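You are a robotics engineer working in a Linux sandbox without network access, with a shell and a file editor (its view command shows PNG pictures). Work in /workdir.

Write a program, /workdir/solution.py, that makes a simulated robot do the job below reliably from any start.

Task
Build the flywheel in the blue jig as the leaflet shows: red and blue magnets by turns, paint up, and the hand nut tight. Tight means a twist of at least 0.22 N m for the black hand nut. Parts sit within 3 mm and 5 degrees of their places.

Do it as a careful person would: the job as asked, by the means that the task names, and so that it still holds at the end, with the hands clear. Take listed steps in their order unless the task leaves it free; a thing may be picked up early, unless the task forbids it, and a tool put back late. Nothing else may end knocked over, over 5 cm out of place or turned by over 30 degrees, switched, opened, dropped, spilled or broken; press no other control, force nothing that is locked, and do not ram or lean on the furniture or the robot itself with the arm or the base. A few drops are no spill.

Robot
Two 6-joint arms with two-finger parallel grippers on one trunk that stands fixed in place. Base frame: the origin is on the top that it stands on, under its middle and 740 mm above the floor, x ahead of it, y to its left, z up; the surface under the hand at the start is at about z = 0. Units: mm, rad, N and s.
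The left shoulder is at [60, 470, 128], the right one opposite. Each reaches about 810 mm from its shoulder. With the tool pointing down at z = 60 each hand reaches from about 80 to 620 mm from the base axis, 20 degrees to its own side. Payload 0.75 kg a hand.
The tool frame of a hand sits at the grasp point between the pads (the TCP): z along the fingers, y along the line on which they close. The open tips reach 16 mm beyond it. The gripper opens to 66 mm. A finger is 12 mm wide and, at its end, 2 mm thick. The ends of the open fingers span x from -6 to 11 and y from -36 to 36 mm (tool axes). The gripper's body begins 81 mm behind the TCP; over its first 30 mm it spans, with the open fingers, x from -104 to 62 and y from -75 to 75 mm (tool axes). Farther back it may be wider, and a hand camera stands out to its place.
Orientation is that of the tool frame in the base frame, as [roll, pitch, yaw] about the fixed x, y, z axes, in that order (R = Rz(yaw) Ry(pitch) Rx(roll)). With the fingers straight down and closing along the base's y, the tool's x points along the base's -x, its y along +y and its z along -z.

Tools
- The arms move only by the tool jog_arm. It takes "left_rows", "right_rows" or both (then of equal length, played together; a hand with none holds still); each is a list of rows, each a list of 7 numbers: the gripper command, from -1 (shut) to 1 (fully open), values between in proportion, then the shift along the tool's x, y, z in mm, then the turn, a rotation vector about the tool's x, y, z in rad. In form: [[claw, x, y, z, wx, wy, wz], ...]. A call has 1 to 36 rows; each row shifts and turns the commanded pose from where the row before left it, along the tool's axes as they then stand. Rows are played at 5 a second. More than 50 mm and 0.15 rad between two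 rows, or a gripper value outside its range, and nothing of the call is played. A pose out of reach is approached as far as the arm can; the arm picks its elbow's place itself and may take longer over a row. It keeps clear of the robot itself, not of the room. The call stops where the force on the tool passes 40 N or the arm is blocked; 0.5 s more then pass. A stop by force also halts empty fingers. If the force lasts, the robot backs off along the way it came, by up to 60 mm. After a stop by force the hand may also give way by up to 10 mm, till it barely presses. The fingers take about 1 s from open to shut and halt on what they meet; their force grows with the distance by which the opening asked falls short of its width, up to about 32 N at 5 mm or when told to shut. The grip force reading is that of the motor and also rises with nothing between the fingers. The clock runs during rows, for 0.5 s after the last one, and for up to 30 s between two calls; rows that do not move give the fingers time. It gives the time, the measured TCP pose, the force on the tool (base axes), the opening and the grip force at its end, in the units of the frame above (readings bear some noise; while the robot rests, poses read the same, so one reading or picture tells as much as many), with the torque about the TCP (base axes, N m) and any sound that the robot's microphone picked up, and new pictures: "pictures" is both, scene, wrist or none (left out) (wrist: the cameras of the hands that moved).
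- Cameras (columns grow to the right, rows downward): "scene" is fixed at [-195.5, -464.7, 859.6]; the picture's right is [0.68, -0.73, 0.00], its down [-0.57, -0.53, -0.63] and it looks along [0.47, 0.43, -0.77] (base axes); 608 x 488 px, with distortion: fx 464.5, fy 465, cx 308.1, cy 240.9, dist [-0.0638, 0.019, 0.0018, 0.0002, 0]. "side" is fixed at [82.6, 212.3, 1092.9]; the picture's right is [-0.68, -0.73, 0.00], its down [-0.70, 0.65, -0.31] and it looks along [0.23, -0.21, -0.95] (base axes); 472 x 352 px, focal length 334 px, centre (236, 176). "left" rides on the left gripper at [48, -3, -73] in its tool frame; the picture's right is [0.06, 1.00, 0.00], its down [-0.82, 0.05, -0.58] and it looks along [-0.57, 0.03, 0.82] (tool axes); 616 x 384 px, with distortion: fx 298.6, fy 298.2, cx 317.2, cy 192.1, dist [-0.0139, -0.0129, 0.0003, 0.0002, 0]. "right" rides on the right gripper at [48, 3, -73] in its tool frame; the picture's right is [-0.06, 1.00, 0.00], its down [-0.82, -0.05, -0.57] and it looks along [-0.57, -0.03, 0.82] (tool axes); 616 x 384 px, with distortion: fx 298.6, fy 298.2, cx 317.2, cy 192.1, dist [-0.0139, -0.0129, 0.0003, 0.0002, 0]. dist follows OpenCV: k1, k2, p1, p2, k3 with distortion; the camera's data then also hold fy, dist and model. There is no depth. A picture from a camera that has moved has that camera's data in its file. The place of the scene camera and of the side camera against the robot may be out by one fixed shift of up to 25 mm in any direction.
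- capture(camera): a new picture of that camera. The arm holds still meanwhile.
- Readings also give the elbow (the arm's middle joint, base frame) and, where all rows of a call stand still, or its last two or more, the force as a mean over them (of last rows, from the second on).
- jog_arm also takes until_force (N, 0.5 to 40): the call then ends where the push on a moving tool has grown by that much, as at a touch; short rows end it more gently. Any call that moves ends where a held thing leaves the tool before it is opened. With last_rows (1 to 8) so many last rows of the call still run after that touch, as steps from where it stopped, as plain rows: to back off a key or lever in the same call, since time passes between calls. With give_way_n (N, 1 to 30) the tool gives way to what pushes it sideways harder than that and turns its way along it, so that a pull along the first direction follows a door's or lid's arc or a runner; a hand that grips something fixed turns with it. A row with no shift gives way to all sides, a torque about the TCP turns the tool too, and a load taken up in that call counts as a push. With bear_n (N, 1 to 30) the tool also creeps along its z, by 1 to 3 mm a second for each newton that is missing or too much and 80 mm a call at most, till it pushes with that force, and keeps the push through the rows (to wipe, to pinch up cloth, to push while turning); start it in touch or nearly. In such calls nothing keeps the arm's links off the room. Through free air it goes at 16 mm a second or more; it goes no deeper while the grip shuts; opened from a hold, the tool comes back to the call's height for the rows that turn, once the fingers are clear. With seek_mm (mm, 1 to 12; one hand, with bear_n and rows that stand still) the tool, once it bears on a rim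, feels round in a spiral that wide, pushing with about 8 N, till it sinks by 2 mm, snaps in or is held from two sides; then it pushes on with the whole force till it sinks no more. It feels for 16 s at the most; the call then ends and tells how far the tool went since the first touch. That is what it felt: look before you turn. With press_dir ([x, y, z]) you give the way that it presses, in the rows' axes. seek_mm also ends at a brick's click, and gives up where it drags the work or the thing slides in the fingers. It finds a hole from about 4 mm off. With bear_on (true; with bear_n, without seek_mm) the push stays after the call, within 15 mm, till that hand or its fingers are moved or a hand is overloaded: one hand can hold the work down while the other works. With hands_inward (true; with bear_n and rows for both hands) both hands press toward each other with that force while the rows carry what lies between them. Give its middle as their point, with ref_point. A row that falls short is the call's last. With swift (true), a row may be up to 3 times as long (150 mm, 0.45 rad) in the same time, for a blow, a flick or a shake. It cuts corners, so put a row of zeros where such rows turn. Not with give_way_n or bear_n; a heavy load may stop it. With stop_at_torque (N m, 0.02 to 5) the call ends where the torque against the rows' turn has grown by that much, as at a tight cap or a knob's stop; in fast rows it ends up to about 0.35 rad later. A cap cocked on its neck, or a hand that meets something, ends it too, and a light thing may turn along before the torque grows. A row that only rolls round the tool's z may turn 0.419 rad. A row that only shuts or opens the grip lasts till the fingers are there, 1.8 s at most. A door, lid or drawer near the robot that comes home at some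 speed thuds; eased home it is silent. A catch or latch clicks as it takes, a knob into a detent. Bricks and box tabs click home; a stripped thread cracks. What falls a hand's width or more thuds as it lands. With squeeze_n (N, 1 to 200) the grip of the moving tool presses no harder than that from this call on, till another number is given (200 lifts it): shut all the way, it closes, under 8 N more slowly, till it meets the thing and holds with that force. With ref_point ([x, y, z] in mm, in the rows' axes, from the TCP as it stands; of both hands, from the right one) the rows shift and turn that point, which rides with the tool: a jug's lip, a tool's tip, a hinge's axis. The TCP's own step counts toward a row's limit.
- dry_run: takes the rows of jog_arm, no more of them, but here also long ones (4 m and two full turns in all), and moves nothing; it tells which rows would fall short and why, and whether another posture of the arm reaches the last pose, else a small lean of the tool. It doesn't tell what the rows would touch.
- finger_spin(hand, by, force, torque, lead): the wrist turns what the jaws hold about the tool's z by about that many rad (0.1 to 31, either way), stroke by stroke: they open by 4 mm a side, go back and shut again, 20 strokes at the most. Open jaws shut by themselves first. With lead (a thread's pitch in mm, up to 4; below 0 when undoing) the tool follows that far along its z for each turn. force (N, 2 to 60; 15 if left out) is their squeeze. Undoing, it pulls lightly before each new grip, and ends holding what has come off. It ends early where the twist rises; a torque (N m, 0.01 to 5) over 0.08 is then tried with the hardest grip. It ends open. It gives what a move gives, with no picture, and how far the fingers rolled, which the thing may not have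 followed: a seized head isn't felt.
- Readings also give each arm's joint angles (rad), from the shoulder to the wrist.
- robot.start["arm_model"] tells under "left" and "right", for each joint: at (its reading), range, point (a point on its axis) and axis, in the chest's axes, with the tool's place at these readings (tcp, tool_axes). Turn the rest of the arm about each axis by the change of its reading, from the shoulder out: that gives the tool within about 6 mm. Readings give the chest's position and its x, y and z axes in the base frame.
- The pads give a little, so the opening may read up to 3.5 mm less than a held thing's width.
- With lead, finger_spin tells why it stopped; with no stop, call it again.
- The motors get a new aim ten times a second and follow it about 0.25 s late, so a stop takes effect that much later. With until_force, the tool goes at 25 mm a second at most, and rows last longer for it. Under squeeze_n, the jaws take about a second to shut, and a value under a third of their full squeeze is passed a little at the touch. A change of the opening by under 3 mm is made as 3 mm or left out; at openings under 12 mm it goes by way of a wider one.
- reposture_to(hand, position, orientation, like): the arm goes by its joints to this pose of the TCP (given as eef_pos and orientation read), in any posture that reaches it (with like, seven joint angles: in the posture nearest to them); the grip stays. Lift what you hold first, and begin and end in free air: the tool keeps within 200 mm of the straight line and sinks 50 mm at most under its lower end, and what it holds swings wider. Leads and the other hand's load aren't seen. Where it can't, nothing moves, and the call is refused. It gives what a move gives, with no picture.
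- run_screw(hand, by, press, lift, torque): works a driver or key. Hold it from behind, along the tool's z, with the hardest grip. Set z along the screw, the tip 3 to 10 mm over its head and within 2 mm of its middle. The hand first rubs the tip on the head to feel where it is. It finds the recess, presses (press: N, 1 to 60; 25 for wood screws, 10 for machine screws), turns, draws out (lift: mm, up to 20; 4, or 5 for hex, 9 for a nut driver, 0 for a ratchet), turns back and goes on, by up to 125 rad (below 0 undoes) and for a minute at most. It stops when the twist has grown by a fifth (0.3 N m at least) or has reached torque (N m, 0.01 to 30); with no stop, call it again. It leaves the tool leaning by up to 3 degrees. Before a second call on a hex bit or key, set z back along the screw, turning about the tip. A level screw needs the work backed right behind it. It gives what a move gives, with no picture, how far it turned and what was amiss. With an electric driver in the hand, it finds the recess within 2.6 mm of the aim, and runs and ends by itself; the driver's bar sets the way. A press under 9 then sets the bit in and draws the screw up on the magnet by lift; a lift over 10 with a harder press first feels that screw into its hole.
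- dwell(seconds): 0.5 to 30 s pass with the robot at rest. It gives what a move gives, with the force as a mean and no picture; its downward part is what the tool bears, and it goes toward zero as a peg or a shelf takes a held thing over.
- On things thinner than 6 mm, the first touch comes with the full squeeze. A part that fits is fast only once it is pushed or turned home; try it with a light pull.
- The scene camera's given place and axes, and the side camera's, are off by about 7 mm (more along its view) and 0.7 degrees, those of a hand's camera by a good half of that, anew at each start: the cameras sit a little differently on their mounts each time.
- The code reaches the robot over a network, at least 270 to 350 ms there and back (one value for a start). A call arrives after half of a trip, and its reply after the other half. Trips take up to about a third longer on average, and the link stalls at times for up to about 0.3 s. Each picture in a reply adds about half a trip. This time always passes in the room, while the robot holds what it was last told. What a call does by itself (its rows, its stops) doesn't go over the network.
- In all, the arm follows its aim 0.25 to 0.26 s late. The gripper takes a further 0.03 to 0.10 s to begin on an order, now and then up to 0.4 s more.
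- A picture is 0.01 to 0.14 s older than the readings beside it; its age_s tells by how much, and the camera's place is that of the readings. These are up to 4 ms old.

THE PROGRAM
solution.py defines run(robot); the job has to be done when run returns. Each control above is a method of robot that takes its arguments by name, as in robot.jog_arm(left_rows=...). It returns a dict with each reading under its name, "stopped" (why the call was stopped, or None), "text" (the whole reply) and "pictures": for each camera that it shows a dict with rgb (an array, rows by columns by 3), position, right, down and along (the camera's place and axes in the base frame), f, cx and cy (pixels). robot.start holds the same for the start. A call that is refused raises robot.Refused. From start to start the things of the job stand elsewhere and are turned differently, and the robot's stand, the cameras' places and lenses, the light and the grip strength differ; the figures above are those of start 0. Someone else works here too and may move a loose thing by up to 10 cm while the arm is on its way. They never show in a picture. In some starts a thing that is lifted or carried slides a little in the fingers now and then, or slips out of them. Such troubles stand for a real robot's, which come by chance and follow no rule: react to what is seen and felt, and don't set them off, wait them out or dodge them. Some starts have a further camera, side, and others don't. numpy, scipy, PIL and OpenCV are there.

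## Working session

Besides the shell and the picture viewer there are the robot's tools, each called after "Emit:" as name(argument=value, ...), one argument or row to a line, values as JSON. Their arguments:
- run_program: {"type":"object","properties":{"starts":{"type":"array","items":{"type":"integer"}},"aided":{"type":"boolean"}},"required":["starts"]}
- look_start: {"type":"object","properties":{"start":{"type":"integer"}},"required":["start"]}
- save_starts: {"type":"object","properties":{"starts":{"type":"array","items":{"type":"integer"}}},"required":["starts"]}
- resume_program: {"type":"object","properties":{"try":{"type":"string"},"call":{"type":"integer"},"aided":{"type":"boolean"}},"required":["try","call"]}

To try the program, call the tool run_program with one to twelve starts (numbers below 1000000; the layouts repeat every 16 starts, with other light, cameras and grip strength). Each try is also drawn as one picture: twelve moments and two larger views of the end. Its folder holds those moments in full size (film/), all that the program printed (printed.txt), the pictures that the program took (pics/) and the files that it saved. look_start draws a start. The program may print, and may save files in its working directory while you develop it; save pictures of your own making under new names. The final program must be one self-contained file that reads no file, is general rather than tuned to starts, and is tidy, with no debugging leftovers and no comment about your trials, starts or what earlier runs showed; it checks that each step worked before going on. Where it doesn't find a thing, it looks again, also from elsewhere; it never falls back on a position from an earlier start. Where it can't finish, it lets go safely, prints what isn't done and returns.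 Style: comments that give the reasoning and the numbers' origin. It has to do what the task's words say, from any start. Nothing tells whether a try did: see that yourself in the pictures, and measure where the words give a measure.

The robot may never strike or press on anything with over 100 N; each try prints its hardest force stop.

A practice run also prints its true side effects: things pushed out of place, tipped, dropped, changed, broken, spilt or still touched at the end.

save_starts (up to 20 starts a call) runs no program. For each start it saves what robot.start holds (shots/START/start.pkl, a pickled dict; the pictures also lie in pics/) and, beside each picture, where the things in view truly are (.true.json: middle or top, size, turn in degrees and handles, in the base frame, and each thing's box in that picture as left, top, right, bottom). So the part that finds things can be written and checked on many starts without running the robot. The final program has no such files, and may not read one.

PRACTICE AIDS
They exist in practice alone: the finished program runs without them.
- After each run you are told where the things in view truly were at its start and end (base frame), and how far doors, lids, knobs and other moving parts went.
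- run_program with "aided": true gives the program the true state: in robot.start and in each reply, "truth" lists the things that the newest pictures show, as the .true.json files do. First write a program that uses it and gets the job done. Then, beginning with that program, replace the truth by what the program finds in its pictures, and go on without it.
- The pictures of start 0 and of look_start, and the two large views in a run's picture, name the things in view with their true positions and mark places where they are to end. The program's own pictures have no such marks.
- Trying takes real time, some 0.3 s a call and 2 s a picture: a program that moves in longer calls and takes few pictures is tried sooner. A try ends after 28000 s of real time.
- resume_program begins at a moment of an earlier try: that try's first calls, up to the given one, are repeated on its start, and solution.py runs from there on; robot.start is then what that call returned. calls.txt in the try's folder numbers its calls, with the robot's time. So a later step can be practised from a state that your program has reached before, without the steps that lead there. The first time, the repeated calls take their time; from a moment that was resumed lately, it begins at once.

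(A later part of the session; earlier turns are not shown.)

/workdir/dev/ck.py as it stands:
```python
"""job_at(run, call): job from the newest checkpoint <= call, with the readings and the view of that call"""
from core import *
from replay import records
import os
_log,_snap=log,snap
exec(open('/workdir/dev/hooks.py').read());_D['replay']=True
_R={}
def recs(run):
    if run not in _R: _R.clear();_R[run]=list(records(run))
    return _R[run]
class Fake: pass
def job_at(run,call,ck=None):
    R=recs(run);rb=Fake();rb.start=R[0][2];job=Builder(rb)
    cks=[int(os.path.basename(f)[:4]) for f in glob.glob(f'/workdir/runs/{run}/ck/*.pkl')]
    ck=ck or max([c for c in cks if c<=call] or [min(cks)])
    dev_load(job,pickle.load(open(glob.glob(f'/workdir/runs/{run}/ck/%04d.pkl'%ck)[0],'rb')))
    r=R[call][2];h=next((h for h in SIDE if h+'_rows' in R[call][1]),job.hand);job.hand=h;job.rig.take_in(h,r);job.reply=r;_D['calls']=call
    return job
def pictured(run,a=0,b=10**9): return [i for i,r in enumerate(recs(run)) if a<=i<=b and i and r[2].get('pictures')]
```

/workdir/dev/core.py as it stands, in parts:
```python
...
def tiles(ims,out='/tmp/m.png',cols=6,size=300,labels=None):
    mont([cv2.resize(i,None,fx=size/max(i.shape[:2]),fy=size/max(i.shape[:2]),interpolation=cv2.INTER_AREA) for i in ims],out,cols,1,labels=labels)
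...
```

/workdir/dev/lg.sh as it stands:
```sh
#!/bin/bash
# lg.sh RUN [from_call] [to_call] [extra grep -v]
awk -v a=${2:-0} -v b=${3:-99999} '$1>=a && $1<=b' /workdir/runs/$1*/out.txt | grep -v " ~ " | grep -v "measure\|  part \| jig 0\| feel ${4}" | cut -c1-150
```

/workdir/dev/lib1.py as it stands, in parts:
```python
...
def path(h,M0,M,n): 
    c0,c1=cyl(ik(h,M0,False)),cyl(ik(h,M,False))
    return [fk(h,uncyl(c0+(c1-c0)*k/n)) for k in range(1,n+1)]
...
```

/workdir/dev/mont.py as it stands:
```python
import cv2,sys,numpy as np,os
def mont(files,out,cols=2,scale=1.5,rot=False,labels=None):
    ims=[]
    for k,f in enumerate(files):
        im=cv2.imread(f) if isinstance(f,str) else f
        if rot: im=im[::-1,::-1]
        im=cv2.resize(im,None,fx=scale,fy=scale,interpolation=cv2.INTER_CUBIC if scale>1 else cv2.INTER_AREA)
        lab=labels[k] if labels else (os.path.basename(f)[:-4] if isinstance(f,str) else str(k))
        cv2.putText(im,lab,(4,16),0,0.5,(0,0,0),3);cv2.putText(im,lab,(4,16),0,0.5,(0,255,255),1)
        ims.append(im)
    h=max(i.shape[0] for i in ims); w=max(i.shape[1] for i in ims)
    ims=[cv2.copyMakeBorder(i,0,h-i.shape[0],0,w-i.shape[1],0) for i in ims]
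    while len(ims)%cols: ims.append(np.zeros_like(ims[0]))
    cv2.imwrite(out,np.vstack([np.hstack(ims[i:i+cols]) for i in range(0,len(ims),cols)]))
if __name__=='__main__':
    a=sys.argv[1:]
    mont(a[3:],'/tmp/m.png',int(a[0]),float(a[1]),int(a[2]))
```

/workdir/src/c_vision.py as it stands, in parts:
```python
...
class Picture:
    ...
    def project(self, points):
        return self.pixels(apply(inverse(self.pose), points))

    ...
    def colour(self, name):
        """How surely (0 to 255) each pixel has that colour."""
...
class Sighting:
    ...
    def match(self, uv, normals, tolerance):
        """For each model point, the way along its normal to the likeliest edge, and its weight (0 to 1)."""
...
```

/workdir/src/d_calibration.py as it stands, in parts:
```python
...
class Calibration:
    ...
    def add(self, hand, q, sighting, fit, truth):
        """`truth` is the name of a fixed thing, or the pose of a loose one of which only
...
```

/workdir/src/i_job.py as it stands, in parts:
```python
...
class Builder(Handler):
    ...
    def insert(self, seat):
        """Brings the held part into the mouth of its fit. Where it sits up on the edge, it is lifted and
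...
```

View /workdir/start0/pics/000_scene.png

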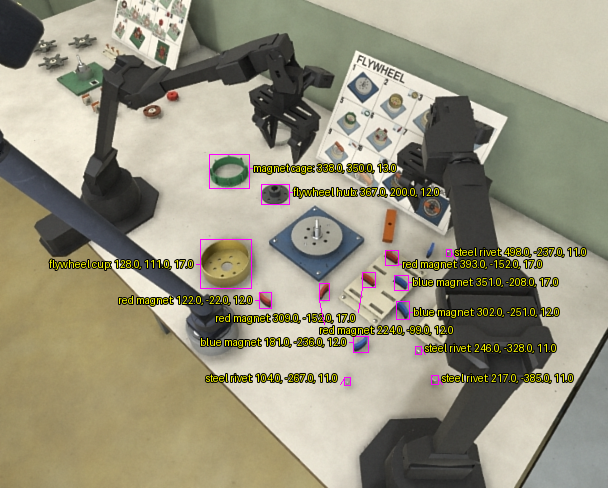

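```bash
cd /workdir; nproc; free -g; ls runs/014_start8 runs/014_start8/snaps | head -30; dev/lg.sh 014_start8 45 330 | cut -c1-130 | head -150
```

```text
2
               total        used        free      shared  buff/cache   available
Mem:               3           0           3           0           0           3
Swap:              0           0           0
runs/014_start8:
calls.txt
ck
film
film.png
out.txt
pics
printed.txt
replies.pkl
snaps
solution.py

runs/014_start8/snaps:
0030_fit_cup.jpg
0031_fit_cup.jpg
0035_feel_cup.jpg
0036_feel_cup.jpg
0040_fit_cup.jpg
0041_fit_cup.jpg
0045_feel_cup.jpg
0046_feel_cup.jpg
0046_jig.jpg
0047_feel_cup.jpg
0047_jig.jpg
0048_feel_cup.jpg
0048_jig.jpg
0049_feel_cup.jpg
0049_jig.jpg
0050_feel_cup.jpg
0051_feel_cup.jpg
45 199    deliver ('cost 0.4', '(0.0 0.0 30.0 t0.0 h180.0)')
46 205    over [1.2 -1.5 67.6|-0.0 -0.4 -0.1]
47 208    over [-0.3 -1.7 11.5|-0.6 0.3 -0.2]
48 210    over [-0.1 1.9 6.3|0.1 -0.1 0.1]
49 212    over [0.2 0.1 8.7|0.2 -0.1 0.2]
50 213    entered [0.0 -1.0 5.2|-3.9 -0.6 -0.6] of 0
51 216    over [0.3 0.9 7.0|3.8 0.7 0.7]
52 218    over [0.5 -1.0 8.8|-0.1 0.1 -0.2]
53 220    entered [-0.2 -0.9 3.9|-2.3 -0.8 -0.4] of 0
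54 222    over [0.2 1.0 8.5|1.7 0.2 0.4]
55 224    over [-0.6 -0.2 9.3|0.1 -0.3 -0.3]
56 226    entered [-0.0 -1.1 4.9|-3.3 -1.1 -0.6] of 0
57 228    over [-0.2 1.0 6.4|3.3 0.8 0.5]
58 230    over [-0.4 -1.2 8.4|0.2 0.2 -0.2]
59 232    entered [-0.7 -0.3 2.5|-0.1 -0.4 -0.1] of 0
60 234    over [0.4 0.4 8.7|-0.1 0.1 0.4]
61 236    entered [-0.4 0.1 2.6|-0.6 0.7 -0.4] of 0
62 238    over [1.4 0.4 10.1|0.2 0.1 0.2]
63 240    entered [-0.2 -0.9 4.5|-4.1 -2.7 -0.5] of 0
63 240 TROUBLE the cup won't go in
65 243    deliver ('cost 0.4', '(0.0 0.0 30.0 t0.0 h180.0)')
66 246    over [0.9 0.3 64.0|2.9 1.0 0.6]
67 248    over [0.8 -0.8 10.0|0.1 -0.2 0.0]
68 250    entered [-0.4 0.2 1.2|-0.0 -0.1 -0.1] of 0
69 252    down [-0.0 -0.8 1.2|-0.3 -0.2 0.0] of 0.0
72 259 PART hub (471.1 57.3 -0.0 t0.0 h-130.2) ('left', 0.9)
73 264    fit hub 0.80 0.86 1.00 (469.1 56.0 -0.4 t0.3 h-131.2) [-1.9 -1.3 -0.4|0.1 0.3 -1.0]
73 264    plan cost 1.0 lean 10 opening 41 goal 0
74 267    fit hub 0.74 0.77 0.89 (468.6 56.8 -0.8 t0.5 h-131.2) [-0.5 0.7 -0.4|0.1 0.1 -0.1]
77 272    grip 30.4 of 31.0 off [0.0 0.3 1.1|-0.1 -0.1 0.0] moved [0.5 -0.6 0.7|0.1 0.2 -0.1]
78 274    deliver ('cost 0.3', '(0.0 0.0 34.0 t0.0 h0.0)')
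80 287    over [0.5 0.4 64.3|0.3 0.2 0.2]
81 290    over [1.0 -1.0 26.5|-0.2 -0.2 0.1]
82 292    entered [-0.0 0.1 18.4|0.5 -0.1 0.2] of 18
83 294    down [0.1 0.0 0.2|0.4 0.1 -0.0] of 0.0
86 300 PART rivet (528.8 -276.9 -0.0 t0.0 h0.0) ('right', 1.5)
88 310    fit rivet 0.55 0.47 1.00 (527.2 -273.4 0.6 t0.3 h0.0) [-1.5 3.4 0.6|0.3 0.2 0.0]
88 310    fit rivet 0.40 0.40 1.00 (552.3 -279.0 2.5 t79.8 h166.4) [13.0 0.4 -6.5|-108.4 12.9 129.8]
88 310    fit rivet 0.37 0.33 1.00 (534.0 -274.8 22.5 t179.2 h164.8) [5.3 2.2 0.5|73.3 164.3 1.2]
88 310    plan cost 1.6 lean 0 opening 21 goal 13
89 312    fit rivet 0.61 0.54 1.00 (526.8 -273.8 1.5 t0.5 h0.0) [-0.4 -0.4 0.9|0.2 0.1 0.0]
91 315    grip 9.6 of 11.0 off [0.6 1.1 0.2|-0.0 0.0 0.1] moved [0.3 -0.4 0.7|-0.2 0.2 -0.1]
92 317    deliver ('cost 1.5', 'spot (139.1 -13.7 0.0 t0.0 h100.0)')
95 329    put down [0.5 0.7 -0.6|0.1 -0.2 0.1]
97 333 PART rivet (139.7 -13.0 0.0 t0.0 h100.0) ('right', 1.5)
98 336    fit rivet 0.56 0.47 1.00 (139.5 -13.6 0.4 t0.5 h-0.0) [-0.3 -0.5 0.4|-0.1 -0.6 -100.0]
98 336    fit rivet 0.47 0.47 1.00 (133.5 11.8 2.0 t79.9 h-72.4) [-2.9 14.5 -7.1|-26.7 108.8 -133.4]
98 336    fit rivet 0.49 0.49 1.00 (139.3 -5.9 21.8 t179.7 h-99.3) [-0.4 7.2 -0.2|-43.6 174.6 0.4]
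98 336    plan cost 1.6 lean 0 opening 21 goal 18
99 339    fit rivet 0.50 0.45 1.00 (139.6 -13.4 0.6 t0.6 h0.0) [0.1 0.2 0.2|0.1 -0.2 0.0]
102 343    grip 9.6 of 11.0 off [-0.1 -0.6 -0.3|0.1 -0.1 -0.0] moved [0.1 0.4 0.1|-0.1 0.0 0.1]
103 345    deliver ('cost 1.0', '(0.2 26.7 22.0 t0.0 h0.2)')
104 350    over [1.1 -1.9 32.6|0.1 0.5 -0.4]
105 352    over [-1.2 2.2 24.2|0.6 0.5 -0.2]
106 354    over [0.4 0.5 20.6|-0.0 -0.2 0.2]
107 356    entered [-0.1 0.2 10.4|0.5 -0.9 -0.1] of 12
108 358    down [-0.9 -0.2 2.7|-0.2 0.2 -0.1] of 2.5
111 363 PART rivet (350.4 -449.2 -0.0 t0.0 h0.0) ('right', 1.1)
112 369    fit rivet 0.67 0.58 1.00 (352.0 -449.5 0.5 t0.5 h-0.0) [1.7 -0.3 0.5|0.4 0.3 -0.0]
112 369    fit rivet 0.46 0.43 1.00 (378.6 -452.4 2.3 t80.1 h170.8) [17.5 -1.4 -6.7|-111.2 8.9 132.2]
112 369    fit rivet 0.42 0.39 1.00 (360.0 -449.3 22.6 t179.4 h28.9) [9.6 -0.2 0.6|178.4 -18.6 0.2]
112 369    plan cost 1.2 lean 0 opening 21 goal 13
113 373    fit rivet 0.59 0.51 1.00 (351.3 -449.0 1.4 t0.5 h-0.0) [-0.7 0.5 0.8|0.1 -0.0 -0.0]
115 376    grip 9.6 of 11.0 off [0.1 -0.5 0.1|0.1 0.1 0.1] moved [0.1 -0.0 0.3|-0.1 -0.1 0.0]
116 378    deliver ('cost 2.2', '(0.3 -27.3 22.0 t0.0 h105.2)')
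117 385    over [-1.7 -0.0 35.1|0.1 -0.3 -0.0]
118 387    over [-1.2 0.3 21.8|-0.4 0.2 -0.1]
119 389    entered [0.1 4.2 17.3|-1.0 0.5 -0.1] of 12
120 391    over [0.2 1.3 20.3|1.5 -0.2 -0.1]
121 393    over [-1.1 -0.4 20.7|0.7 1.2 -0.3]
122 395    entered [0.3 1.1 13.7|0.4 -0.6 0.2] of 12
123 397    down [-0.6 1.4 5.2|0.1 -0.1 0.3] of 4.5
126 403 PART cage (263.7 346.0 -0.0 t0.0 h0.0) ('left', 1.9)
128 412    fit cage 0.66 0.59 1.00 (264.0 344.6 -0.8 t0.6 h1.6) [0.4 -1.4 -0.8|0.0 0.6 1.6]
128 412    plan cost 2.0 lean 0 opening 12 goal 7
129 416    fit cage 0.33 0.53 0.40 (263.9 344.4 -1.3 t1.7 h1.5) [0.1 -0.1 -0.6|-0.6 1.0 -0.1]
131 419    grip 1.6 of 2.0 off [0.3 -0.4 -0.6|-0.1 0.2 -0.1] moved [0.2 -0.3 0.4|0.3 0.0 0.3]
132 421    deliver ('cost 2.0', '(-0.3 0.4 34.0 t0.0 h-45.0)')
133 427    over [1.4 -0.0 46.4|0.3 0.1 -0.0]
134 429    over [-0.5 -0.8 32.0|0.0 -0.1 -0.0]
135 432    entered [0.1 -0.1 26.6|-0.2 -0.1 -0.0] of 25
136 434    down [0.2 0.0 7.7|-0.2 -0.1 0.1] of 6.0
139 440 PART red magnet (234.1 -103.1 -0.0 t0.0 h-129.6) ('right', 1.9)
141 450    fit red magnet 0.62 0.85 1.00 (233.1 -103.1 0.2 t0.4 h-125.8) [-1.1 0.1 0.2|-0.3 -0.1 3.8]
141 450    plan cost 1.9 lean 10 opening 16.2 goal 0
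142 452    fit red magnet 0.52 0.77 1.00 (232.9 -103.2 0.2 t0.5 h-125.9) [-0.2 -0.1 0.0|-0.1 -0.0 -0.1]
144 455    grip 5.2 of 6.2 off [-0.1 -0.3 -0.2|0.1 0.1 0.1] moved [0.1 -0.0 0.7|0.1 -0.1 -0.1]
145 457    deliver ('cost 2.0', '(48.1 0.4 35.5 t0.0 h0.0)')
146 466    over [0.3 0.4 39.7|-0.1 0.8 0.2]
147 468    over [-0.4 -0.5 30.8|-0.2 -0.2 -0.1]
148 470    entered [0.2 -0.1 24.6|0.0 -0.5 -0.0] of 23.5
149 472    down [0.5 0.0 13.3|0.3 -0.2 -0.1] of 12.0
152 477 PART red magnet (394.2 -149.8 5.0 t0.0 h0.0) ('right', 3.0)
153 481    fit red magnet 0.73 0.83 1.00 (393.0 -151.3 5.5 t0.6 h-0.1) [-1.0 -1.5 0.5|-0.0 0.6 -0.1]
153 481    plan cost 3.0 lean 20 opening 16.2 goal 0
154 483    fit red magnet 0.70 0.81 1.00 (393.3 -150.9 6.4 t0.7 h-0.0) [0.3 0.3 0.9|0.3 0.1 0.1]
157 488    grip 5.2 of 6.2 off [-1.3 -0.6 -0.8|0.2 -0.3 0.1] moved [0.1 0.1 0.8|0.0 0.0 -0.0]
158 490    deliver ('cost 3.0', '(-0.3 48.8 35.5 t0.0 h90.0)')
159 497    over [-0.1 1.0 45.7|0.4 -0.0 -0.3]
160 499    over [-0.0 -0.6 31.0|0.1 -0.1 0.3]
161 501    entered [0.1 0.2 21.8|-0.2 -0.0 -0.3] of 23.5
162 503    down [0.9 0.3 13.7|0.1 0.1 -0.1] of 13.5
165 508 PART blue magnet (353.7 -216.6 -0.0 t0.0 h0.0) ('right', 5.5)
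167 521    fit blue magnet 0.81 0.85 1.00 (352.1 -206.4 5.6 t0.4 h-0.0) [-1.7 10.2 5.6|-0.1 -0.4 -0.0]
167 521    plan cost 5.5 lean 30 opening 16.2 goal 0
168 529    fit blue magnet 0.67 0.72 1.00 (352.4 -208.4 6.1 t0.2 h-0.0) [0.3 -2.0 0.4|-0.0 0.2 0.0]
171 533    grip 5.2 of 6.2 off [0.6 1.3 0.4|-0.1 0.0 0.3] moved [-0.3 -0.5 0.1|-0.0 -0.0 -0.0]
172 535    deliver ('cost 4.5', '(33.9 34.6 35.5 t0.0 h45.0)')
173 541    over [2.5 1.0 39.1|-0.1 -0.1 -0.3]
174 543    over [0.0 -1.5 31.2|-0.3 0.3 -0.5]
175 545    entered [-0.6 -0.1 23.1|-0.0 -0.1 -0.2] of 23.5
176 546    down [-0.7 -0.4 11.1|0.0 -0.0 -0.1] of 13.0
179 552 PART liner (435.0 385.7 -0.0 t0.0 h0.0) ('left', 1.8)
181 562    fit liner 0.87 0.71 1.00 (435.4 384.4 -1.8 t0.6 h0.0) [0.3 -1.3 -1.8|-0.2 -0.5 0.0]
181 562    plan cost 1.9 lean 0 opening 17.4 goal 22
182 566    fit liner 0.59 0.64 0.42 (434.9 384.7 -0.3 t1.5 h0.0) [-0.6 0.4 1.5|-0.7 -0.6 -0.0]
184 569    grip 6.5 of 7.4 off [-0.7 -0.4 -0.6|-0.1 -0.4 0.2] moved [0.1 -0.2 0.6|0.3 0.1 -0.2]
185 571    deliver ('cost 2.4', '(-0.3 0.4 45.5 t0.0 h-30.0)')
186 577    over [1.0 -1.9 31.9|0.1 0.8 -0.4]
187 579    over [0.8 0.1 16.4|0.3 0.4 0.1]
188 581    entered [0.9 -0.2 10.5|1.9 -2.4 0.0] of 9.5
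189 583    down [0.5 -0.3 3.8|-0.3 -0.4 -0.1] of 1.0
192 589 PART bar (462.2 -121.9 -0.0 t0.0 h127.7) ('right', 0.1)
194 600    fit bar 0.75 0.77 1.00 (461.6 -122.6 2.1 t0.2 h126.4) [-0.6 -0.6 2.1|-0.1 -0.2 -1.4]
194 600    plan cost 0.1 lean 0 opening 34 goal 0
195 603    fit bar 0.82 0.91 0.83 (462.0 -123.4 1.4 t0.2 h126.3) [0.4 -0.8 -0.7|0.1 -0.1 -0.0]
197 606    grip 23.4 of 24.0 off [0.1 -0.3 -0.5|0.2 -0.5 0.2] moved [0.4 0.0 0.5|0.0 0.2 -0.1]
198 608    deliver ('cost 0.0', '(0.0 0.0 61.5 t0.0 h90.0)')
199 613    over [-0.6 -0.2 39.1|-0.5 -0.1 0.1]
200 615    over [-0.6 0.2 28.4|0.0 0.5 -0.3]
201 617    entered [1.0 -0.1 23.9|0.1 -0.6 -0.2] of 18.5
202 619    over [-0.4 0.3 24.5|-0.4 -0.1 -0.0]
203 621    entered [-0.0 1.1 24.9|0.5 0.0 0.0] of 18.5
204 622    over [-0.7 0.1 28.8|0.1 0.2 0.1]
205 625    entered [2.1 1.3 24.8|0.1 -0.3 0.0] of 18.5
206 626    over [-0.1 -0.9 26.5|-0.5 0.1 0.2]
207 628    entered [0.1 -0.0 17.5|-0.1 -0.2 -0.1] of 18.5
208 630    down [1.6 -0.1 1.2|0.1 -0.4 0.0] of 0.0
211 636 PART nut (534.4 -383.5 -0.0 t0.0 h45.0) ('right', 0.1)
212 642    fit nut 0.65 0.83 1.00 (533.8 -384.4 2.3 t0.5 h37.8) [-0.7 -0.9 2.3|-0.2 -0.5 -7.2]
212 642    plan cost 0.2 lean 0 opening 44.5 goal 2
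213 645    fit nut 0.66 0.84 1.00 (533.3 -384.1 2.4 t0.7 h37.9) [-0.6 0.2 0.1|0.4 -0.2 0.2]
216 649    grip 31.2 of 34.5 off [-0.7 0.8 0.1|-0.2 0.1 -0.1] moved [-0.2 -0.8 -0.0|0.3 -0.2 0.2]
217 651    deliver ('cost 0.1', '(0.0 0.0 73.5 t0.0 h120.0)')
218 658    over [2.9 -1.0 22.8|0.1 -0.1 -0.5]
219 660    over [-0.1 0.5 16.8|0.2 0.3 0.1]
220 662    entered [0.4 0.8 12.3|0.3 -0.5 -0.1] of 6.5
221 664    over [-0.6 0.1 13.6|-0.4 -0.1 -0.0]
222 666    entered [-0.3 1.6 12.4|0.8 -0.1 -0.1] of 6.5
223 668    over [0.2 -0.8 14.7|-0.1 -0.1 -0.1]
```

```bash
cd /workdir/dev; export OMP_NUM_THREADS=1; cat sn.py pic.py core.py replay.py; grep -h "END cpu" ../runs/014*/out.txt; grep -h "check jig" ../runs/014*/out.txt | cut -c1-140
```

```text
"""sn.py RUN pattern [cols] [size]: montage of snaps"""
import sys,glob,cv2,os,re
from mont import mont
fs=[f for r in sorted(glob.glob(f'/workdir/runs/{sys.argv[1]}')) for f in sorted(glob.glob(r+'/snaps/*.jpg')) if re.search(sys.argv[2],os.path.basename(f))]
cols=int(sys.argv[3]) if len(sys.argv)>3 else 4;size=int(sys.argv[4]) if len(sys.argv)>4 else 400
ims=[cv2.imread(f) for f in fs][:36]
mont([cv2.resize(i,None,fx=size/max(i.shape[:2]),fy=size/max(i.shape[:2]),interpolation=cv2.INTER_AREA) for i in ims],'/tmp/m.png',cols,1,labels=[f.split('start')[-1].split('/')[0]+':'+os.path.basename(f)[:-4] for f in fs]);print(len(fs))
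"""pic.py RUN n1,n2,.. [cols] [scale] [x0 y0 x1 y1]: recorded hand pictures"""
from replay import *
from mont import mont
ns=[int(x) for x in sys.argv[2].split(',')];ims=[];lab=[]
for n,(name,kw,r) in enumerate(records(sys.argv[1])):
    if n in ns:
        for k,p in (r.get('pictures') or {}).items():
            im=p['rgb'][::-1,::-1,::-1]
            if len(sys.argv)>5: a=[int(x) for x in sys.argv[5:9]];im=im[a[1]:a[3],a[0]:a[2]]
            ims.append(im.copy());lab.append(f'{n} {k}')
mont(ims,'/tmp/m.png',int(sys.argv[3]) if len(sys.argv)>3 else 2,float(sys.argv[4]) if len(sys.argv)>4 else 1.3,labels=lab)
import glob,sys,pickle,time
sys.path.insert(0,'/workdir/dev')
DEV_LIMITS={}
def log(*a,**k): pass
def snap(*a,**k): pass
for _f in sorted(glob.glob('/workdir/src/[a-z]_*.py')): exec(compile(''.join('\n' if l.rstrip().endswith('#FINAL') else l for l in open(_f)),_f,'exec'))
from mont import mont
np.set_printoptions(precision=2,suppress=True,linewidth=190)
RUNS={s:glob.glob(f'/workdir/runs/00[67]_start{s}/log.pkl')[0] for s in range(16)}
def load(run):
    d=pickle.load(open(RUNS[run] if isinstance(run,int) else glob.glob(f'/workdir/runs/{run}*/log.pkl')[0],'rb'))
    return d if isinstance(d,dict) else dict(log=d)
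def overlay(items,scale=3,crop=True,pad=10,gamma=1):
    """items: (sighting, pose[, colour])"""
    pic=items[0][0].picture;im=cv2.resize((255*(pic.rgb[...,::-1]/255.)**gamma).astype(np.uint8),None,fx=scale,fy=scale,interpolation=cv2.INTER_CUBIC);U=[]
    for it in items:
        s,pose=it[:2];uv=s.drawn(pose,s.edges(pose))[0];U.append((uv+.5)*scale-.5)
        for u,ok in zip(U[-1],s.usable(uv)):
            if abs(u).max()<1e4 and ok: cv2.circle(im,(int(round(u[0])),int(round(u[1]))),1,it[2] if len(it)>2 else (0,0,255),-1)
    if crop and sum(map(len,U)):
        U=np.vstack(U);x0,y0=np.maximum(U.min(0)-pad*scale,0).astype(int);x1,y1=np.maximum(U.max(0)+pad*scale,0).astype(int)
        if im[y0:y1,x0:x1].size: im=im[y0:y1,x0:x1]
    return np.ascontiguousarray(im[::-1,::-1])
def tiles(ims,out='/tmp/m.png',cols=6,size=300,labels=None):
    mont([cv2.resize(i,None,fx=size/max(i.shape[:2]),fy=size/max(i.shape[:2]),interpolation=cv2.INTER_AREA) for i in ims],out,cols,1,labels=labels)
def reading(r,hand):
    M=np.eye(4);M[:3,:3]=Rotation.from_euler('xyz',r[hand+'_orientation']).as_matrix();M[:3,3]=r[hand+'_eef_pos'];return M
def prepared(s):
    d=pickle.load(open(f'/tmp/prep{s}.pkl','rb'))
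    for v in d['views']: v['p']=p=Picture(v['data']);p.pose=v['cam'];p.free=v['free']
    return d
"""replay.py RUN [upto]: runs the current sources against a run's recorded replies; keeps the job in `job`"""
import sys,glob,pickle,os,time
sys.path.insert(0,'/workdir/dev')
def records(run):
    f=open(glob.glob(f'/workdir/runs/{run}/replies.pkl')[0],'rb')
    while True:
        try: yield pickle.load(f)
        except EOFError: return
class Done(BaseException): pass
class Robot:
    class Refused(Exception): pass
    def __init__(s,run,upto): s.it=records(run);s.start=next(s.it)[2];s.n=0;s.upto=upto
    def __getattr__(s,name):
        def call(**kw):
            s.n+=1
            if s.n>s.upto: raise Done
            try: n,k,r=next(s.it)
            except StopIteration: raise Done
            if n!=name or sorted(k)!=sorted(kw): print('DIVERGED at',s.n,n,list(k),name,list(kw));raise Done
            return r
        return call
def replay(run,upto=10**9,own=False,out=sys.stdout,patch=None):
    g={'__name__':'sol'};import types;m=types.ModuleType('sol');sys.modules['sol']=m;g=m.__dict__
    if own: exec(compile(open(f'/workdir/runs/{run}/solution.py').read(),f'/workdir/runs/{run}/solution.py','exec'),g)
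    else:
        for f in sorted(glob.glob('/workdir/src/[a-z]_*.py')): exec(compile(''.join('\n' if l.rstrip().endswith('#FINAL') else l for l in open(f)),f,'exec'),g)
        src=open(f'/workdir/runs/{run}/solution.py').read();i=src.find('DEV_LIMITS=');exec(src[i:src.index('\n',i)] if i>0 else 'DEV_LIMITS={}',g)
        exec(open('/workdir/dev/hooks.py').read(),g)
    g['_D'].update(replay=True,out=out,dir='/tmp/replay',nosnap=out is None)
    B=g['Builder'];init=B.__init__
    def keep(s,r): g['job']=s;init(s,r)
    B.__init__=keep
    if patch: patch(g)
    try: g['run'](Robot(run,upto))
    except Done: pass
    return g
if __name__=='__main__': replay(sys.argv[1],int(sys.argv[2]) if len(sys.argv)>2 else 10**9,'own' in sys.argv)
40 186 END cpu 48
187 657 END cpu 67
168 542 END cpu 72
262 804 END cpu 74
267 756 END cpu 78
124 407 END cpu 57
47 214    check jig 0.92 [0.1 -0.0 0.1|-0.4 -0.1 0.0] part 0.43 0.83 0.98 [-0.1 0.1 -0.3|-0.1 -0.2 -0.2]
61 252    check jig 0.88 [0.2 -0.2 -0.6|0.2 0.2 0.0] part 0.72 0.85 1.00 [-0.1 0.1 -0.3|-0.2 -0.3 -0.2]
73 283    check jig 0.83 [0.3 -0.7 -0.4|-0.0 0.0 -0.1] part 0.82 0.77 1.00 [-0.0 -0.8 2.0|0.4 -0.3 -0.2]
85 315    check jig 0.84 [0.3 -0.2 -0.2|-0.1 0.2 0.0] part 0.86 0.82 1.00 [0.0 -1.1 2.5|1.1 -0.3 -0.2]
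101 361    check jig 0.59 [-0.2 -0.1 -0.1|-0.3 -0.6 -0.1] part 0.33 0.40 1.00 [0.0 0.5 2.7|0.1 -0.5 0.6]
114 396    check jig 0.70 [-0.1 0.4 -0.3|-0.2 -0.2 0.2] part 0.63 0.81 1.00 [-0.3 -1.5 2.7|-0.2 0.6 -0.6]
126 424    check jig 0.61 [0.4 0.0 -0.5|-0.3 -0.1 -0.0] part 0.59 0.78 1.00 [0.7 0.6 2.2|1.6 -0.4 -2.9]
138 456    check jig 0.65 [0.2 0.2 -0.5|-0.2 0.1 -0.1] part 0.66 0.78 1.00 [-0.2 0.1 0.8|0.5 0.9 0.0]
45 211    check jig 0.89 [-0.2 -0.3 -0.0|-0.0 0.1 -0.0] part 0.63 0.77 0.96 [-0.2 -0.1 0.6|0.7 -0.5 0.1]
58 245    check jig 0.78 [0.0 -0.0 -0.3|-0.2 0.3 0.1] part 0.51 0.79 1.00 [0.3 0.3 0.1|0.3 0.1 0.4]
71 278    check jig 0.55 [-0.3 -0.7 -0.1|0.2 0.2 -0.6] part 0.68 0.59 1.00 [1.4 -1.7 14.4|0.4 0.4 0.4]
93 330    check jig 0.69 [-0.3 -0.3 -0.2|0.2 -0.1 -0.3] part 0.84 0.76 1.00 [0.5 -1.0 3.0|1.4 0.2 0.4]
110 377    check jig 0.61 [-0.2 -0.4 0.0|0.1 -0.5 -0.2] part 0.40 0.29 0.92 [0.4 0.7 16.7|-2.8 0.5 -0.1]
126 421    check jig 0.49 [-0.7 -0.3 0.2|-0.7 -0.4 -0.3] part 0.54 0.49 1.00 [-1.5 0.1 0.1|0.7 1.2 2.3]
138 452    check jig 0.46 [-0.5 0.3 -0.3|0.1 -0.1 -0.3] part 0.44 0.29 1.00 [1.5 -0.4 2.1|-0.3 0.3 1.1]
150 482    check jig 0.43 [-0.7 -0.3 -0.8|-0.4 -0.2 -0.1] part 0.55 0.53 1.00 [0.9 -1.3 -0.2|-1.6 1.6 -3.0]
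52 218    check jig 0.85 [-0.2 0.2 -0.3|-0.0 -0.1 -0.1] part 0.51 0.72 0.98 [0.4 0.1 1.0|-0.8 0.2 0.1]
67 253    check jig 0.75 [-0.3 -0.2 -0.4|-0.1 -0.3 0.1] part 0.56 0.76 1.00 [-0.3 0.4 -0.3|0.1 0.6 0.5]
85 303    check jig 0.68 [0.0 -0.8 -0.3|0.4 0.0 0.5] part 0.80 0.00 0.00 [0.0 2.3 16.0|0.0 0.0 0.5]
111 362    check jig 0.56 [-0.0 -0.9 -0.6|0.4 -0.0 0.0] part 0.30 0.20 1.00 [-1.3 2.3 -0.1|0.4 -0.2 0.5]
137 432    check jig 0.55 [-0.1 -0.0 -0.4|0.3 0.2 -0.0] part 0.47 0.34 1.00 [-0.8 -1.9 8.6|-1.8 0.7 -1.6]
176 516    check jig 0.44 [-0.3 -0.4 -0.4|0.1 -0.3 -0.4] part 0.45 0.57 1.00 [1.4 1.7 5.2|-0.4 -0.5 1.0]
194 557    check jig 0.43 [0.6 -0.7 -0.4|0.3 -0.1 -0.3] part 0.51 0.62 1.00 [-1.1 1.3 3.5|2.6 1.8 -0.4]
209 593    check jig 0.47 [0.2 -0.7 -0.0|0.2 -0.1 -0.3] part 0.55 0.61 1.00 [0.2 1.4 5.8|-0.4 -0.0 1.3]
225 641    check jig 0.48 [0.4 -0.2 -0.4|0.4 -0.3 -0.2] part 0.88 0.80 1.00 [0.1 -0.5 7.9|-4.4 2.3 0.1]
249 700    check jig 0.33 [0.7 1.4 0.1|-0.8 0.8 0.2] part 0.87 0.87 1.00 [-1.3 -2.4 6.3|-3.6 -0.2 -0.4]
72 259    check jig 0.93 [-0.1 0.4 -0.8|-0.0 0.1 0.0] part 0.65 0.80 1.00 [-0.3 0.4 0.3|0.5 -0.8 0.0]
86 300    check jig 0.86 [0.1 -0.5 -0.1|-0.2 -0.0 -0.1] part 0.83 0.84 1.00 [0.3 -0.3 0.0|-0.3 0.2 0.2]
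111 363    check jig 0.78 [-0.1 -0.2 0.2|0.1 -0.1 0.1] part 0.76 0.72 1.00 [-0.4 0.3 0.2|1.0 -0.1 0.2]
126 403    check jig 0.79 [0.1 -0.4 0.4|-0.3 -0.1 -0.1] part 0.83 0.76 1.00 [0.4 0.0 0.7|1.2 -0.2 0.2]
139 440    check jig 0.77 [0.1 0.4 -0.7|-0.3 -0.4 0.2] part 0.59 0.50 1.00 [-0.1 0.5 1.3|0.7 0.5 -0.2]
152 477    check jig 0.72 [0.0 -0.2 0.9|-0.2 -0.5 -0.0] part 0.56 0.78 1.00 [0.2 -0.8 2.0|-0.4 0.1 2.3]
165 508    check jig 0.58 [0.3 0.1 -0.3|-0.1 -0.1 0.1] part 0.65 0.82 1.00 [0.8 0.6 27.6|-0.0 0.6 -0.6]
179 552    check jig 0.64 [0.7 0.1 0.7|-0.4 -0.1 0.3] part 0.64 0.76 1.00 [0.6 -0.8 1.6|1.2 0.5 -0.8]
192 589    check jig 0.65 [-0.0 0.8 -1.2|-0.3 -0.2 0.1] part 0.92 0.82 1.00 [-0.1 -1.0 1.0|-0.8 -0.5 0.0]
211 636    check jig 0.64 [-0.1 0.2 1.3|-0.2 -0.1 -0.0] part 0.81 0.80 1.00 [0.0 0.0 1.0|-0.8 0.2 0.0]
63 258    check jig 0.90 [-0.2 -0.1 0.4|-0.2 0.3 0.2] part 0.64 0.80 0.97 [0.4 -0.3 0.2|0.0 0.6 -0.3]
75 292    check jig 0.93 [-0.5 0.1 0.4|0.1 0.1 0.1] part 0.85 0.88 1.00 [0.5 -0.1 0.2|-0.2 0.2 0.0]
88 328    check jig 0.71 [-0.7 -0.5 -0.8|0.1 -0.3 0.0] part 0.86 0.78 1.00 [0.8 -0.5 4.5|0.1 0.1 0.0]
101 362    check jig 0.77 [-0.8 -0.1 -0.0|0.0 -0.3 0.0] part 0.85 0.75 1.00 [0.8 -1.3 2.9|1.5 -0.1 0.0]
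```

```bash
cd /workdir/dev; export OMP_NUM_THREADS=1; python3 sn.py '014_start*' 'check_rivet' 6 260
```

```text
10
```

View /tmp/m.png

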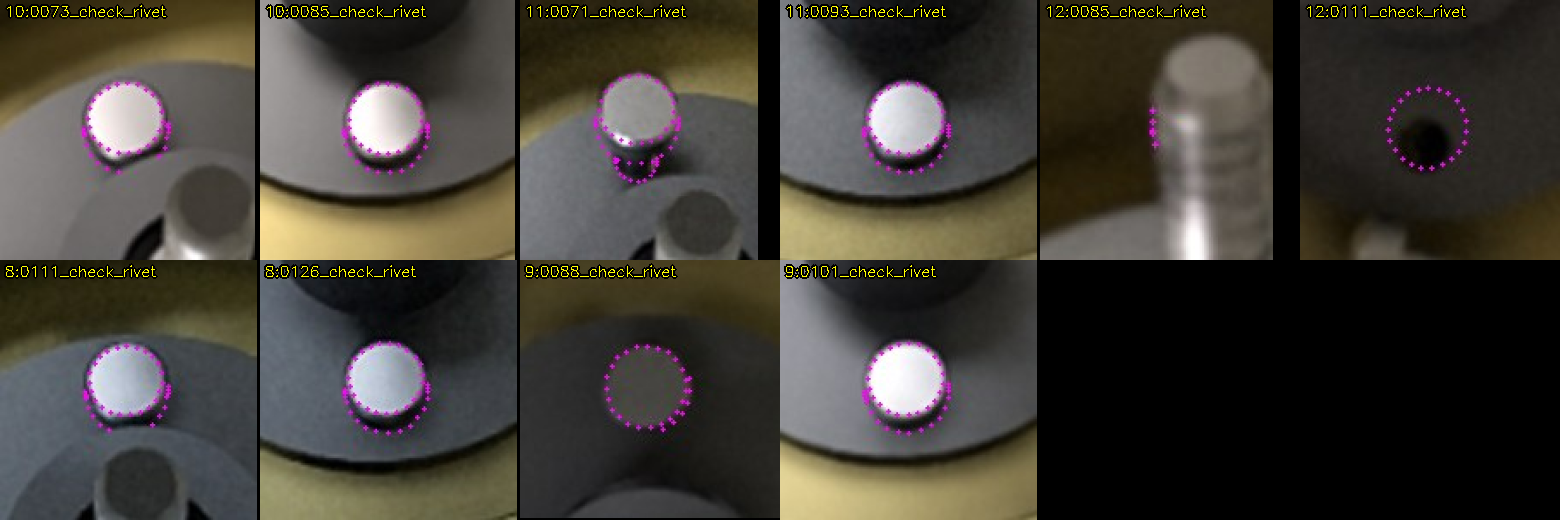

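```bash
cd /workdir/dev; export OMP_NUM_THREADS=1; python3 sn.py '014_start[18]*' 'check_(red|blue|cage|liner)' 6 300
```

```text
18
```

View /tmp/m.png

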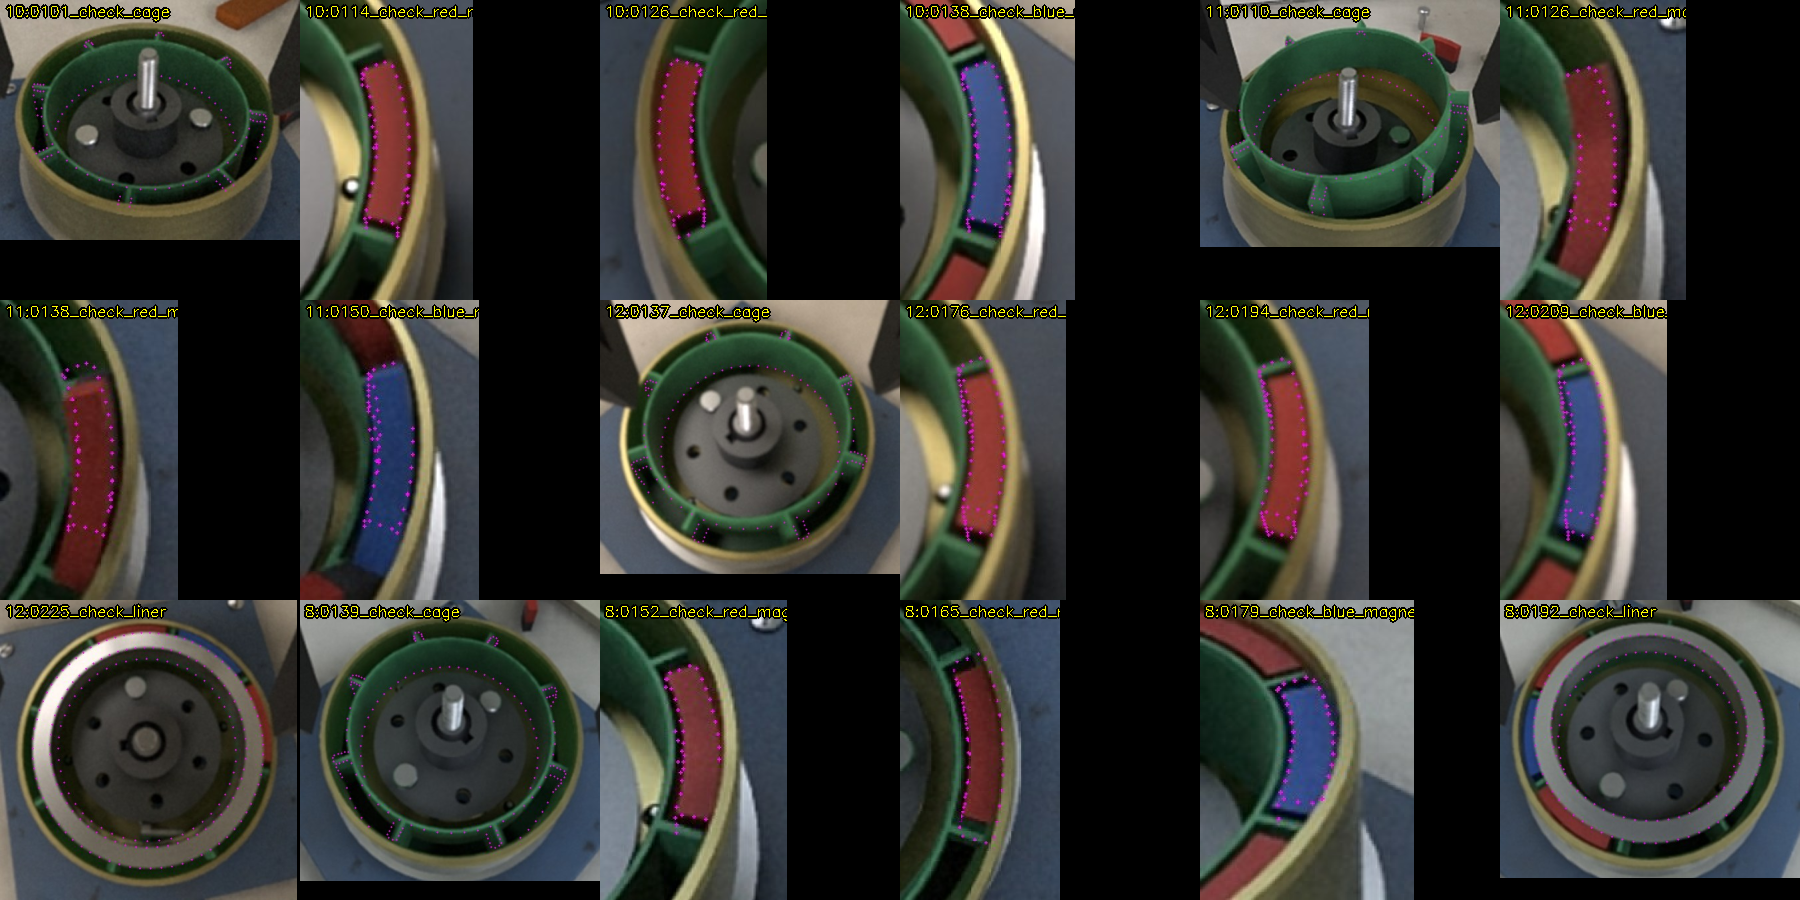

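```bash
cd /workdir/dev; export OMP_NUM_THREADS=1; cat > /tmp/v.py <<'E'
import sys;sys.path.insert(0,'/workdir/dev')
from ck import *
ims=[]
for run,c,box in (('014_start8',128,None),('014_start11',110,None),('014_start8',134,None),('014_start10',101,None)):
    j=job_at(run,c);im=j.rig.view.picture.rgb[::-1,::-1,::-1]
    g=j.rig.view.picture.colour('green')[::-1,::-1];ys,xs=np.nonzero(g>200);x0,x1=np.percentile(xs,[.5,99.5]).astype(int);y0,y1=np.percentile(ys,[.5,99.5]).astype(int)
    im=im[max(y0-10,0):y1+10,max(x0-10,0):x1+10];ims.append(cv2.resize((255*(im/255.)**.7).astype(np.uint8),None,fx=4,fy=4,interpolation=cv2.INTER_CUBIC))
tiles(ims,cols=2,size=760)
E
python3 /tmp/v.py
```

```text
(no output)
```

View /tmp/m.png

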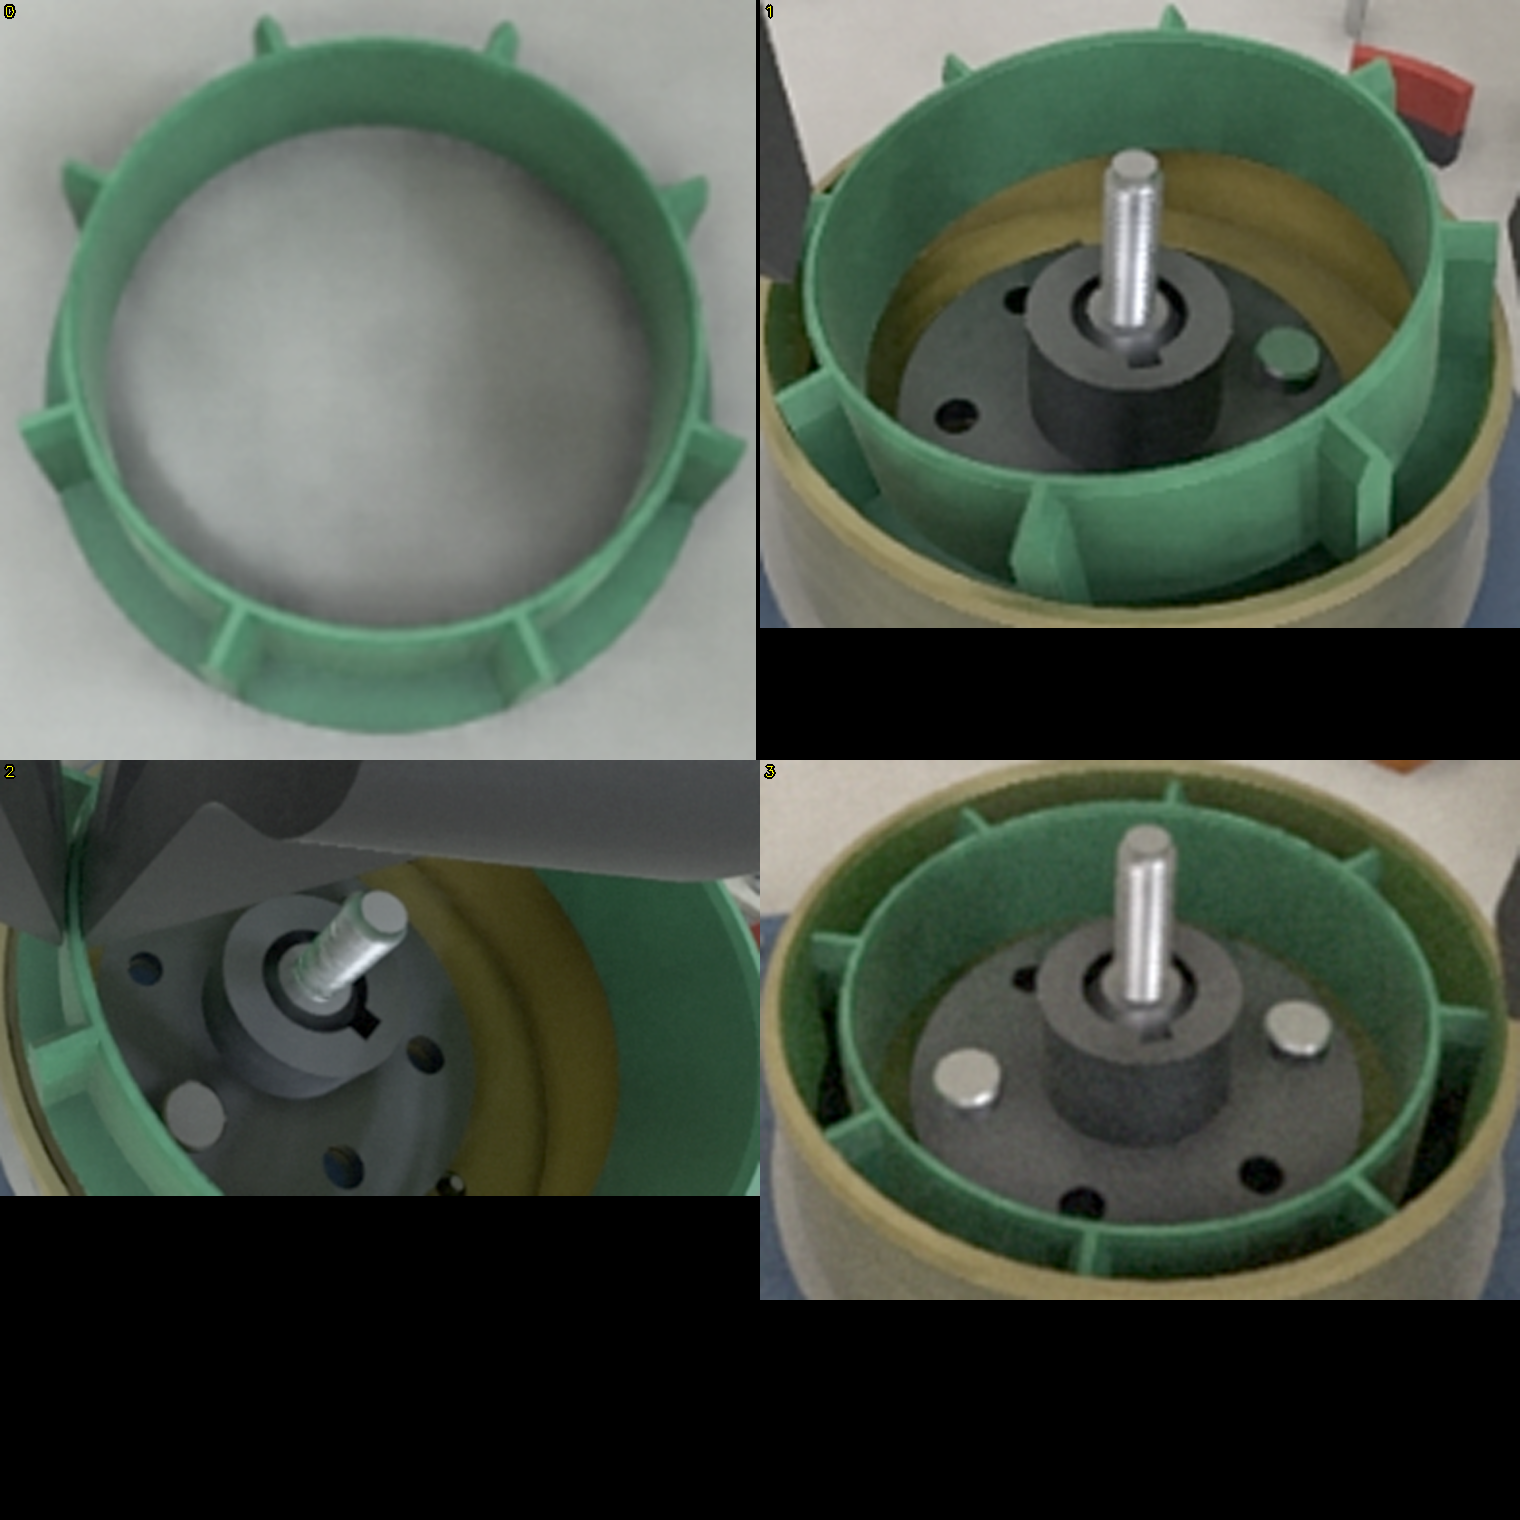

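```bash
cd /workdir/dev; export OMP_NUM_THREADS=1; cat > /tmp/v.py <<'E'
import sys;sys.path.insert(0,'/workdir/dev')
from ck import *
import re
ims=[];lab=[]
for run in sorted(glob.glob('/workdir/runs/01[34]_start*')):
    run=os.path.basename(run);seen=set()
    for l in open(f'/workdir/runs/{run}/out.txt'):
        m=re.match(r'(\d+) \d+ +fit rivet (\S+) (\S+) \S+ \((\S+) (\S+) (\S+) t(\S+)',l)
        if m and int(m[1]) not in seen and len(ims)<40 and (len(seen)<2 or '013' in run):
            c=int(m[1]);seen.add(c)
            try: j=job_at(run,c)
            except Exception as e: continue
            p=j.rig.view.picture;u=p.project(np.array([float(m[4]),float(m[5]),11])).astype(int)
            im=p.rgb[max(u[1]-45,0):u[1]+45,max(u[0]-45,0):u[0]+45][::-1,::-1,::-1]
            if im.size: ims.append(cv2.resize(im,None,fx=3,fy=3,interpolation=cv2.INTER_CUBIC));lab.append(f'{run[-2:]}:{c} {m[2]} {m[3]}')
tiles(ims,cols=7,size=250,labels=lab);print(len(ims))
E
python3 /tmp/v.py; cp /tmp/m.png /tmp/m1.png; python3 sn.py '014_start1[12]' 'feel_rivet' 9 200
```

```text
20
46
```

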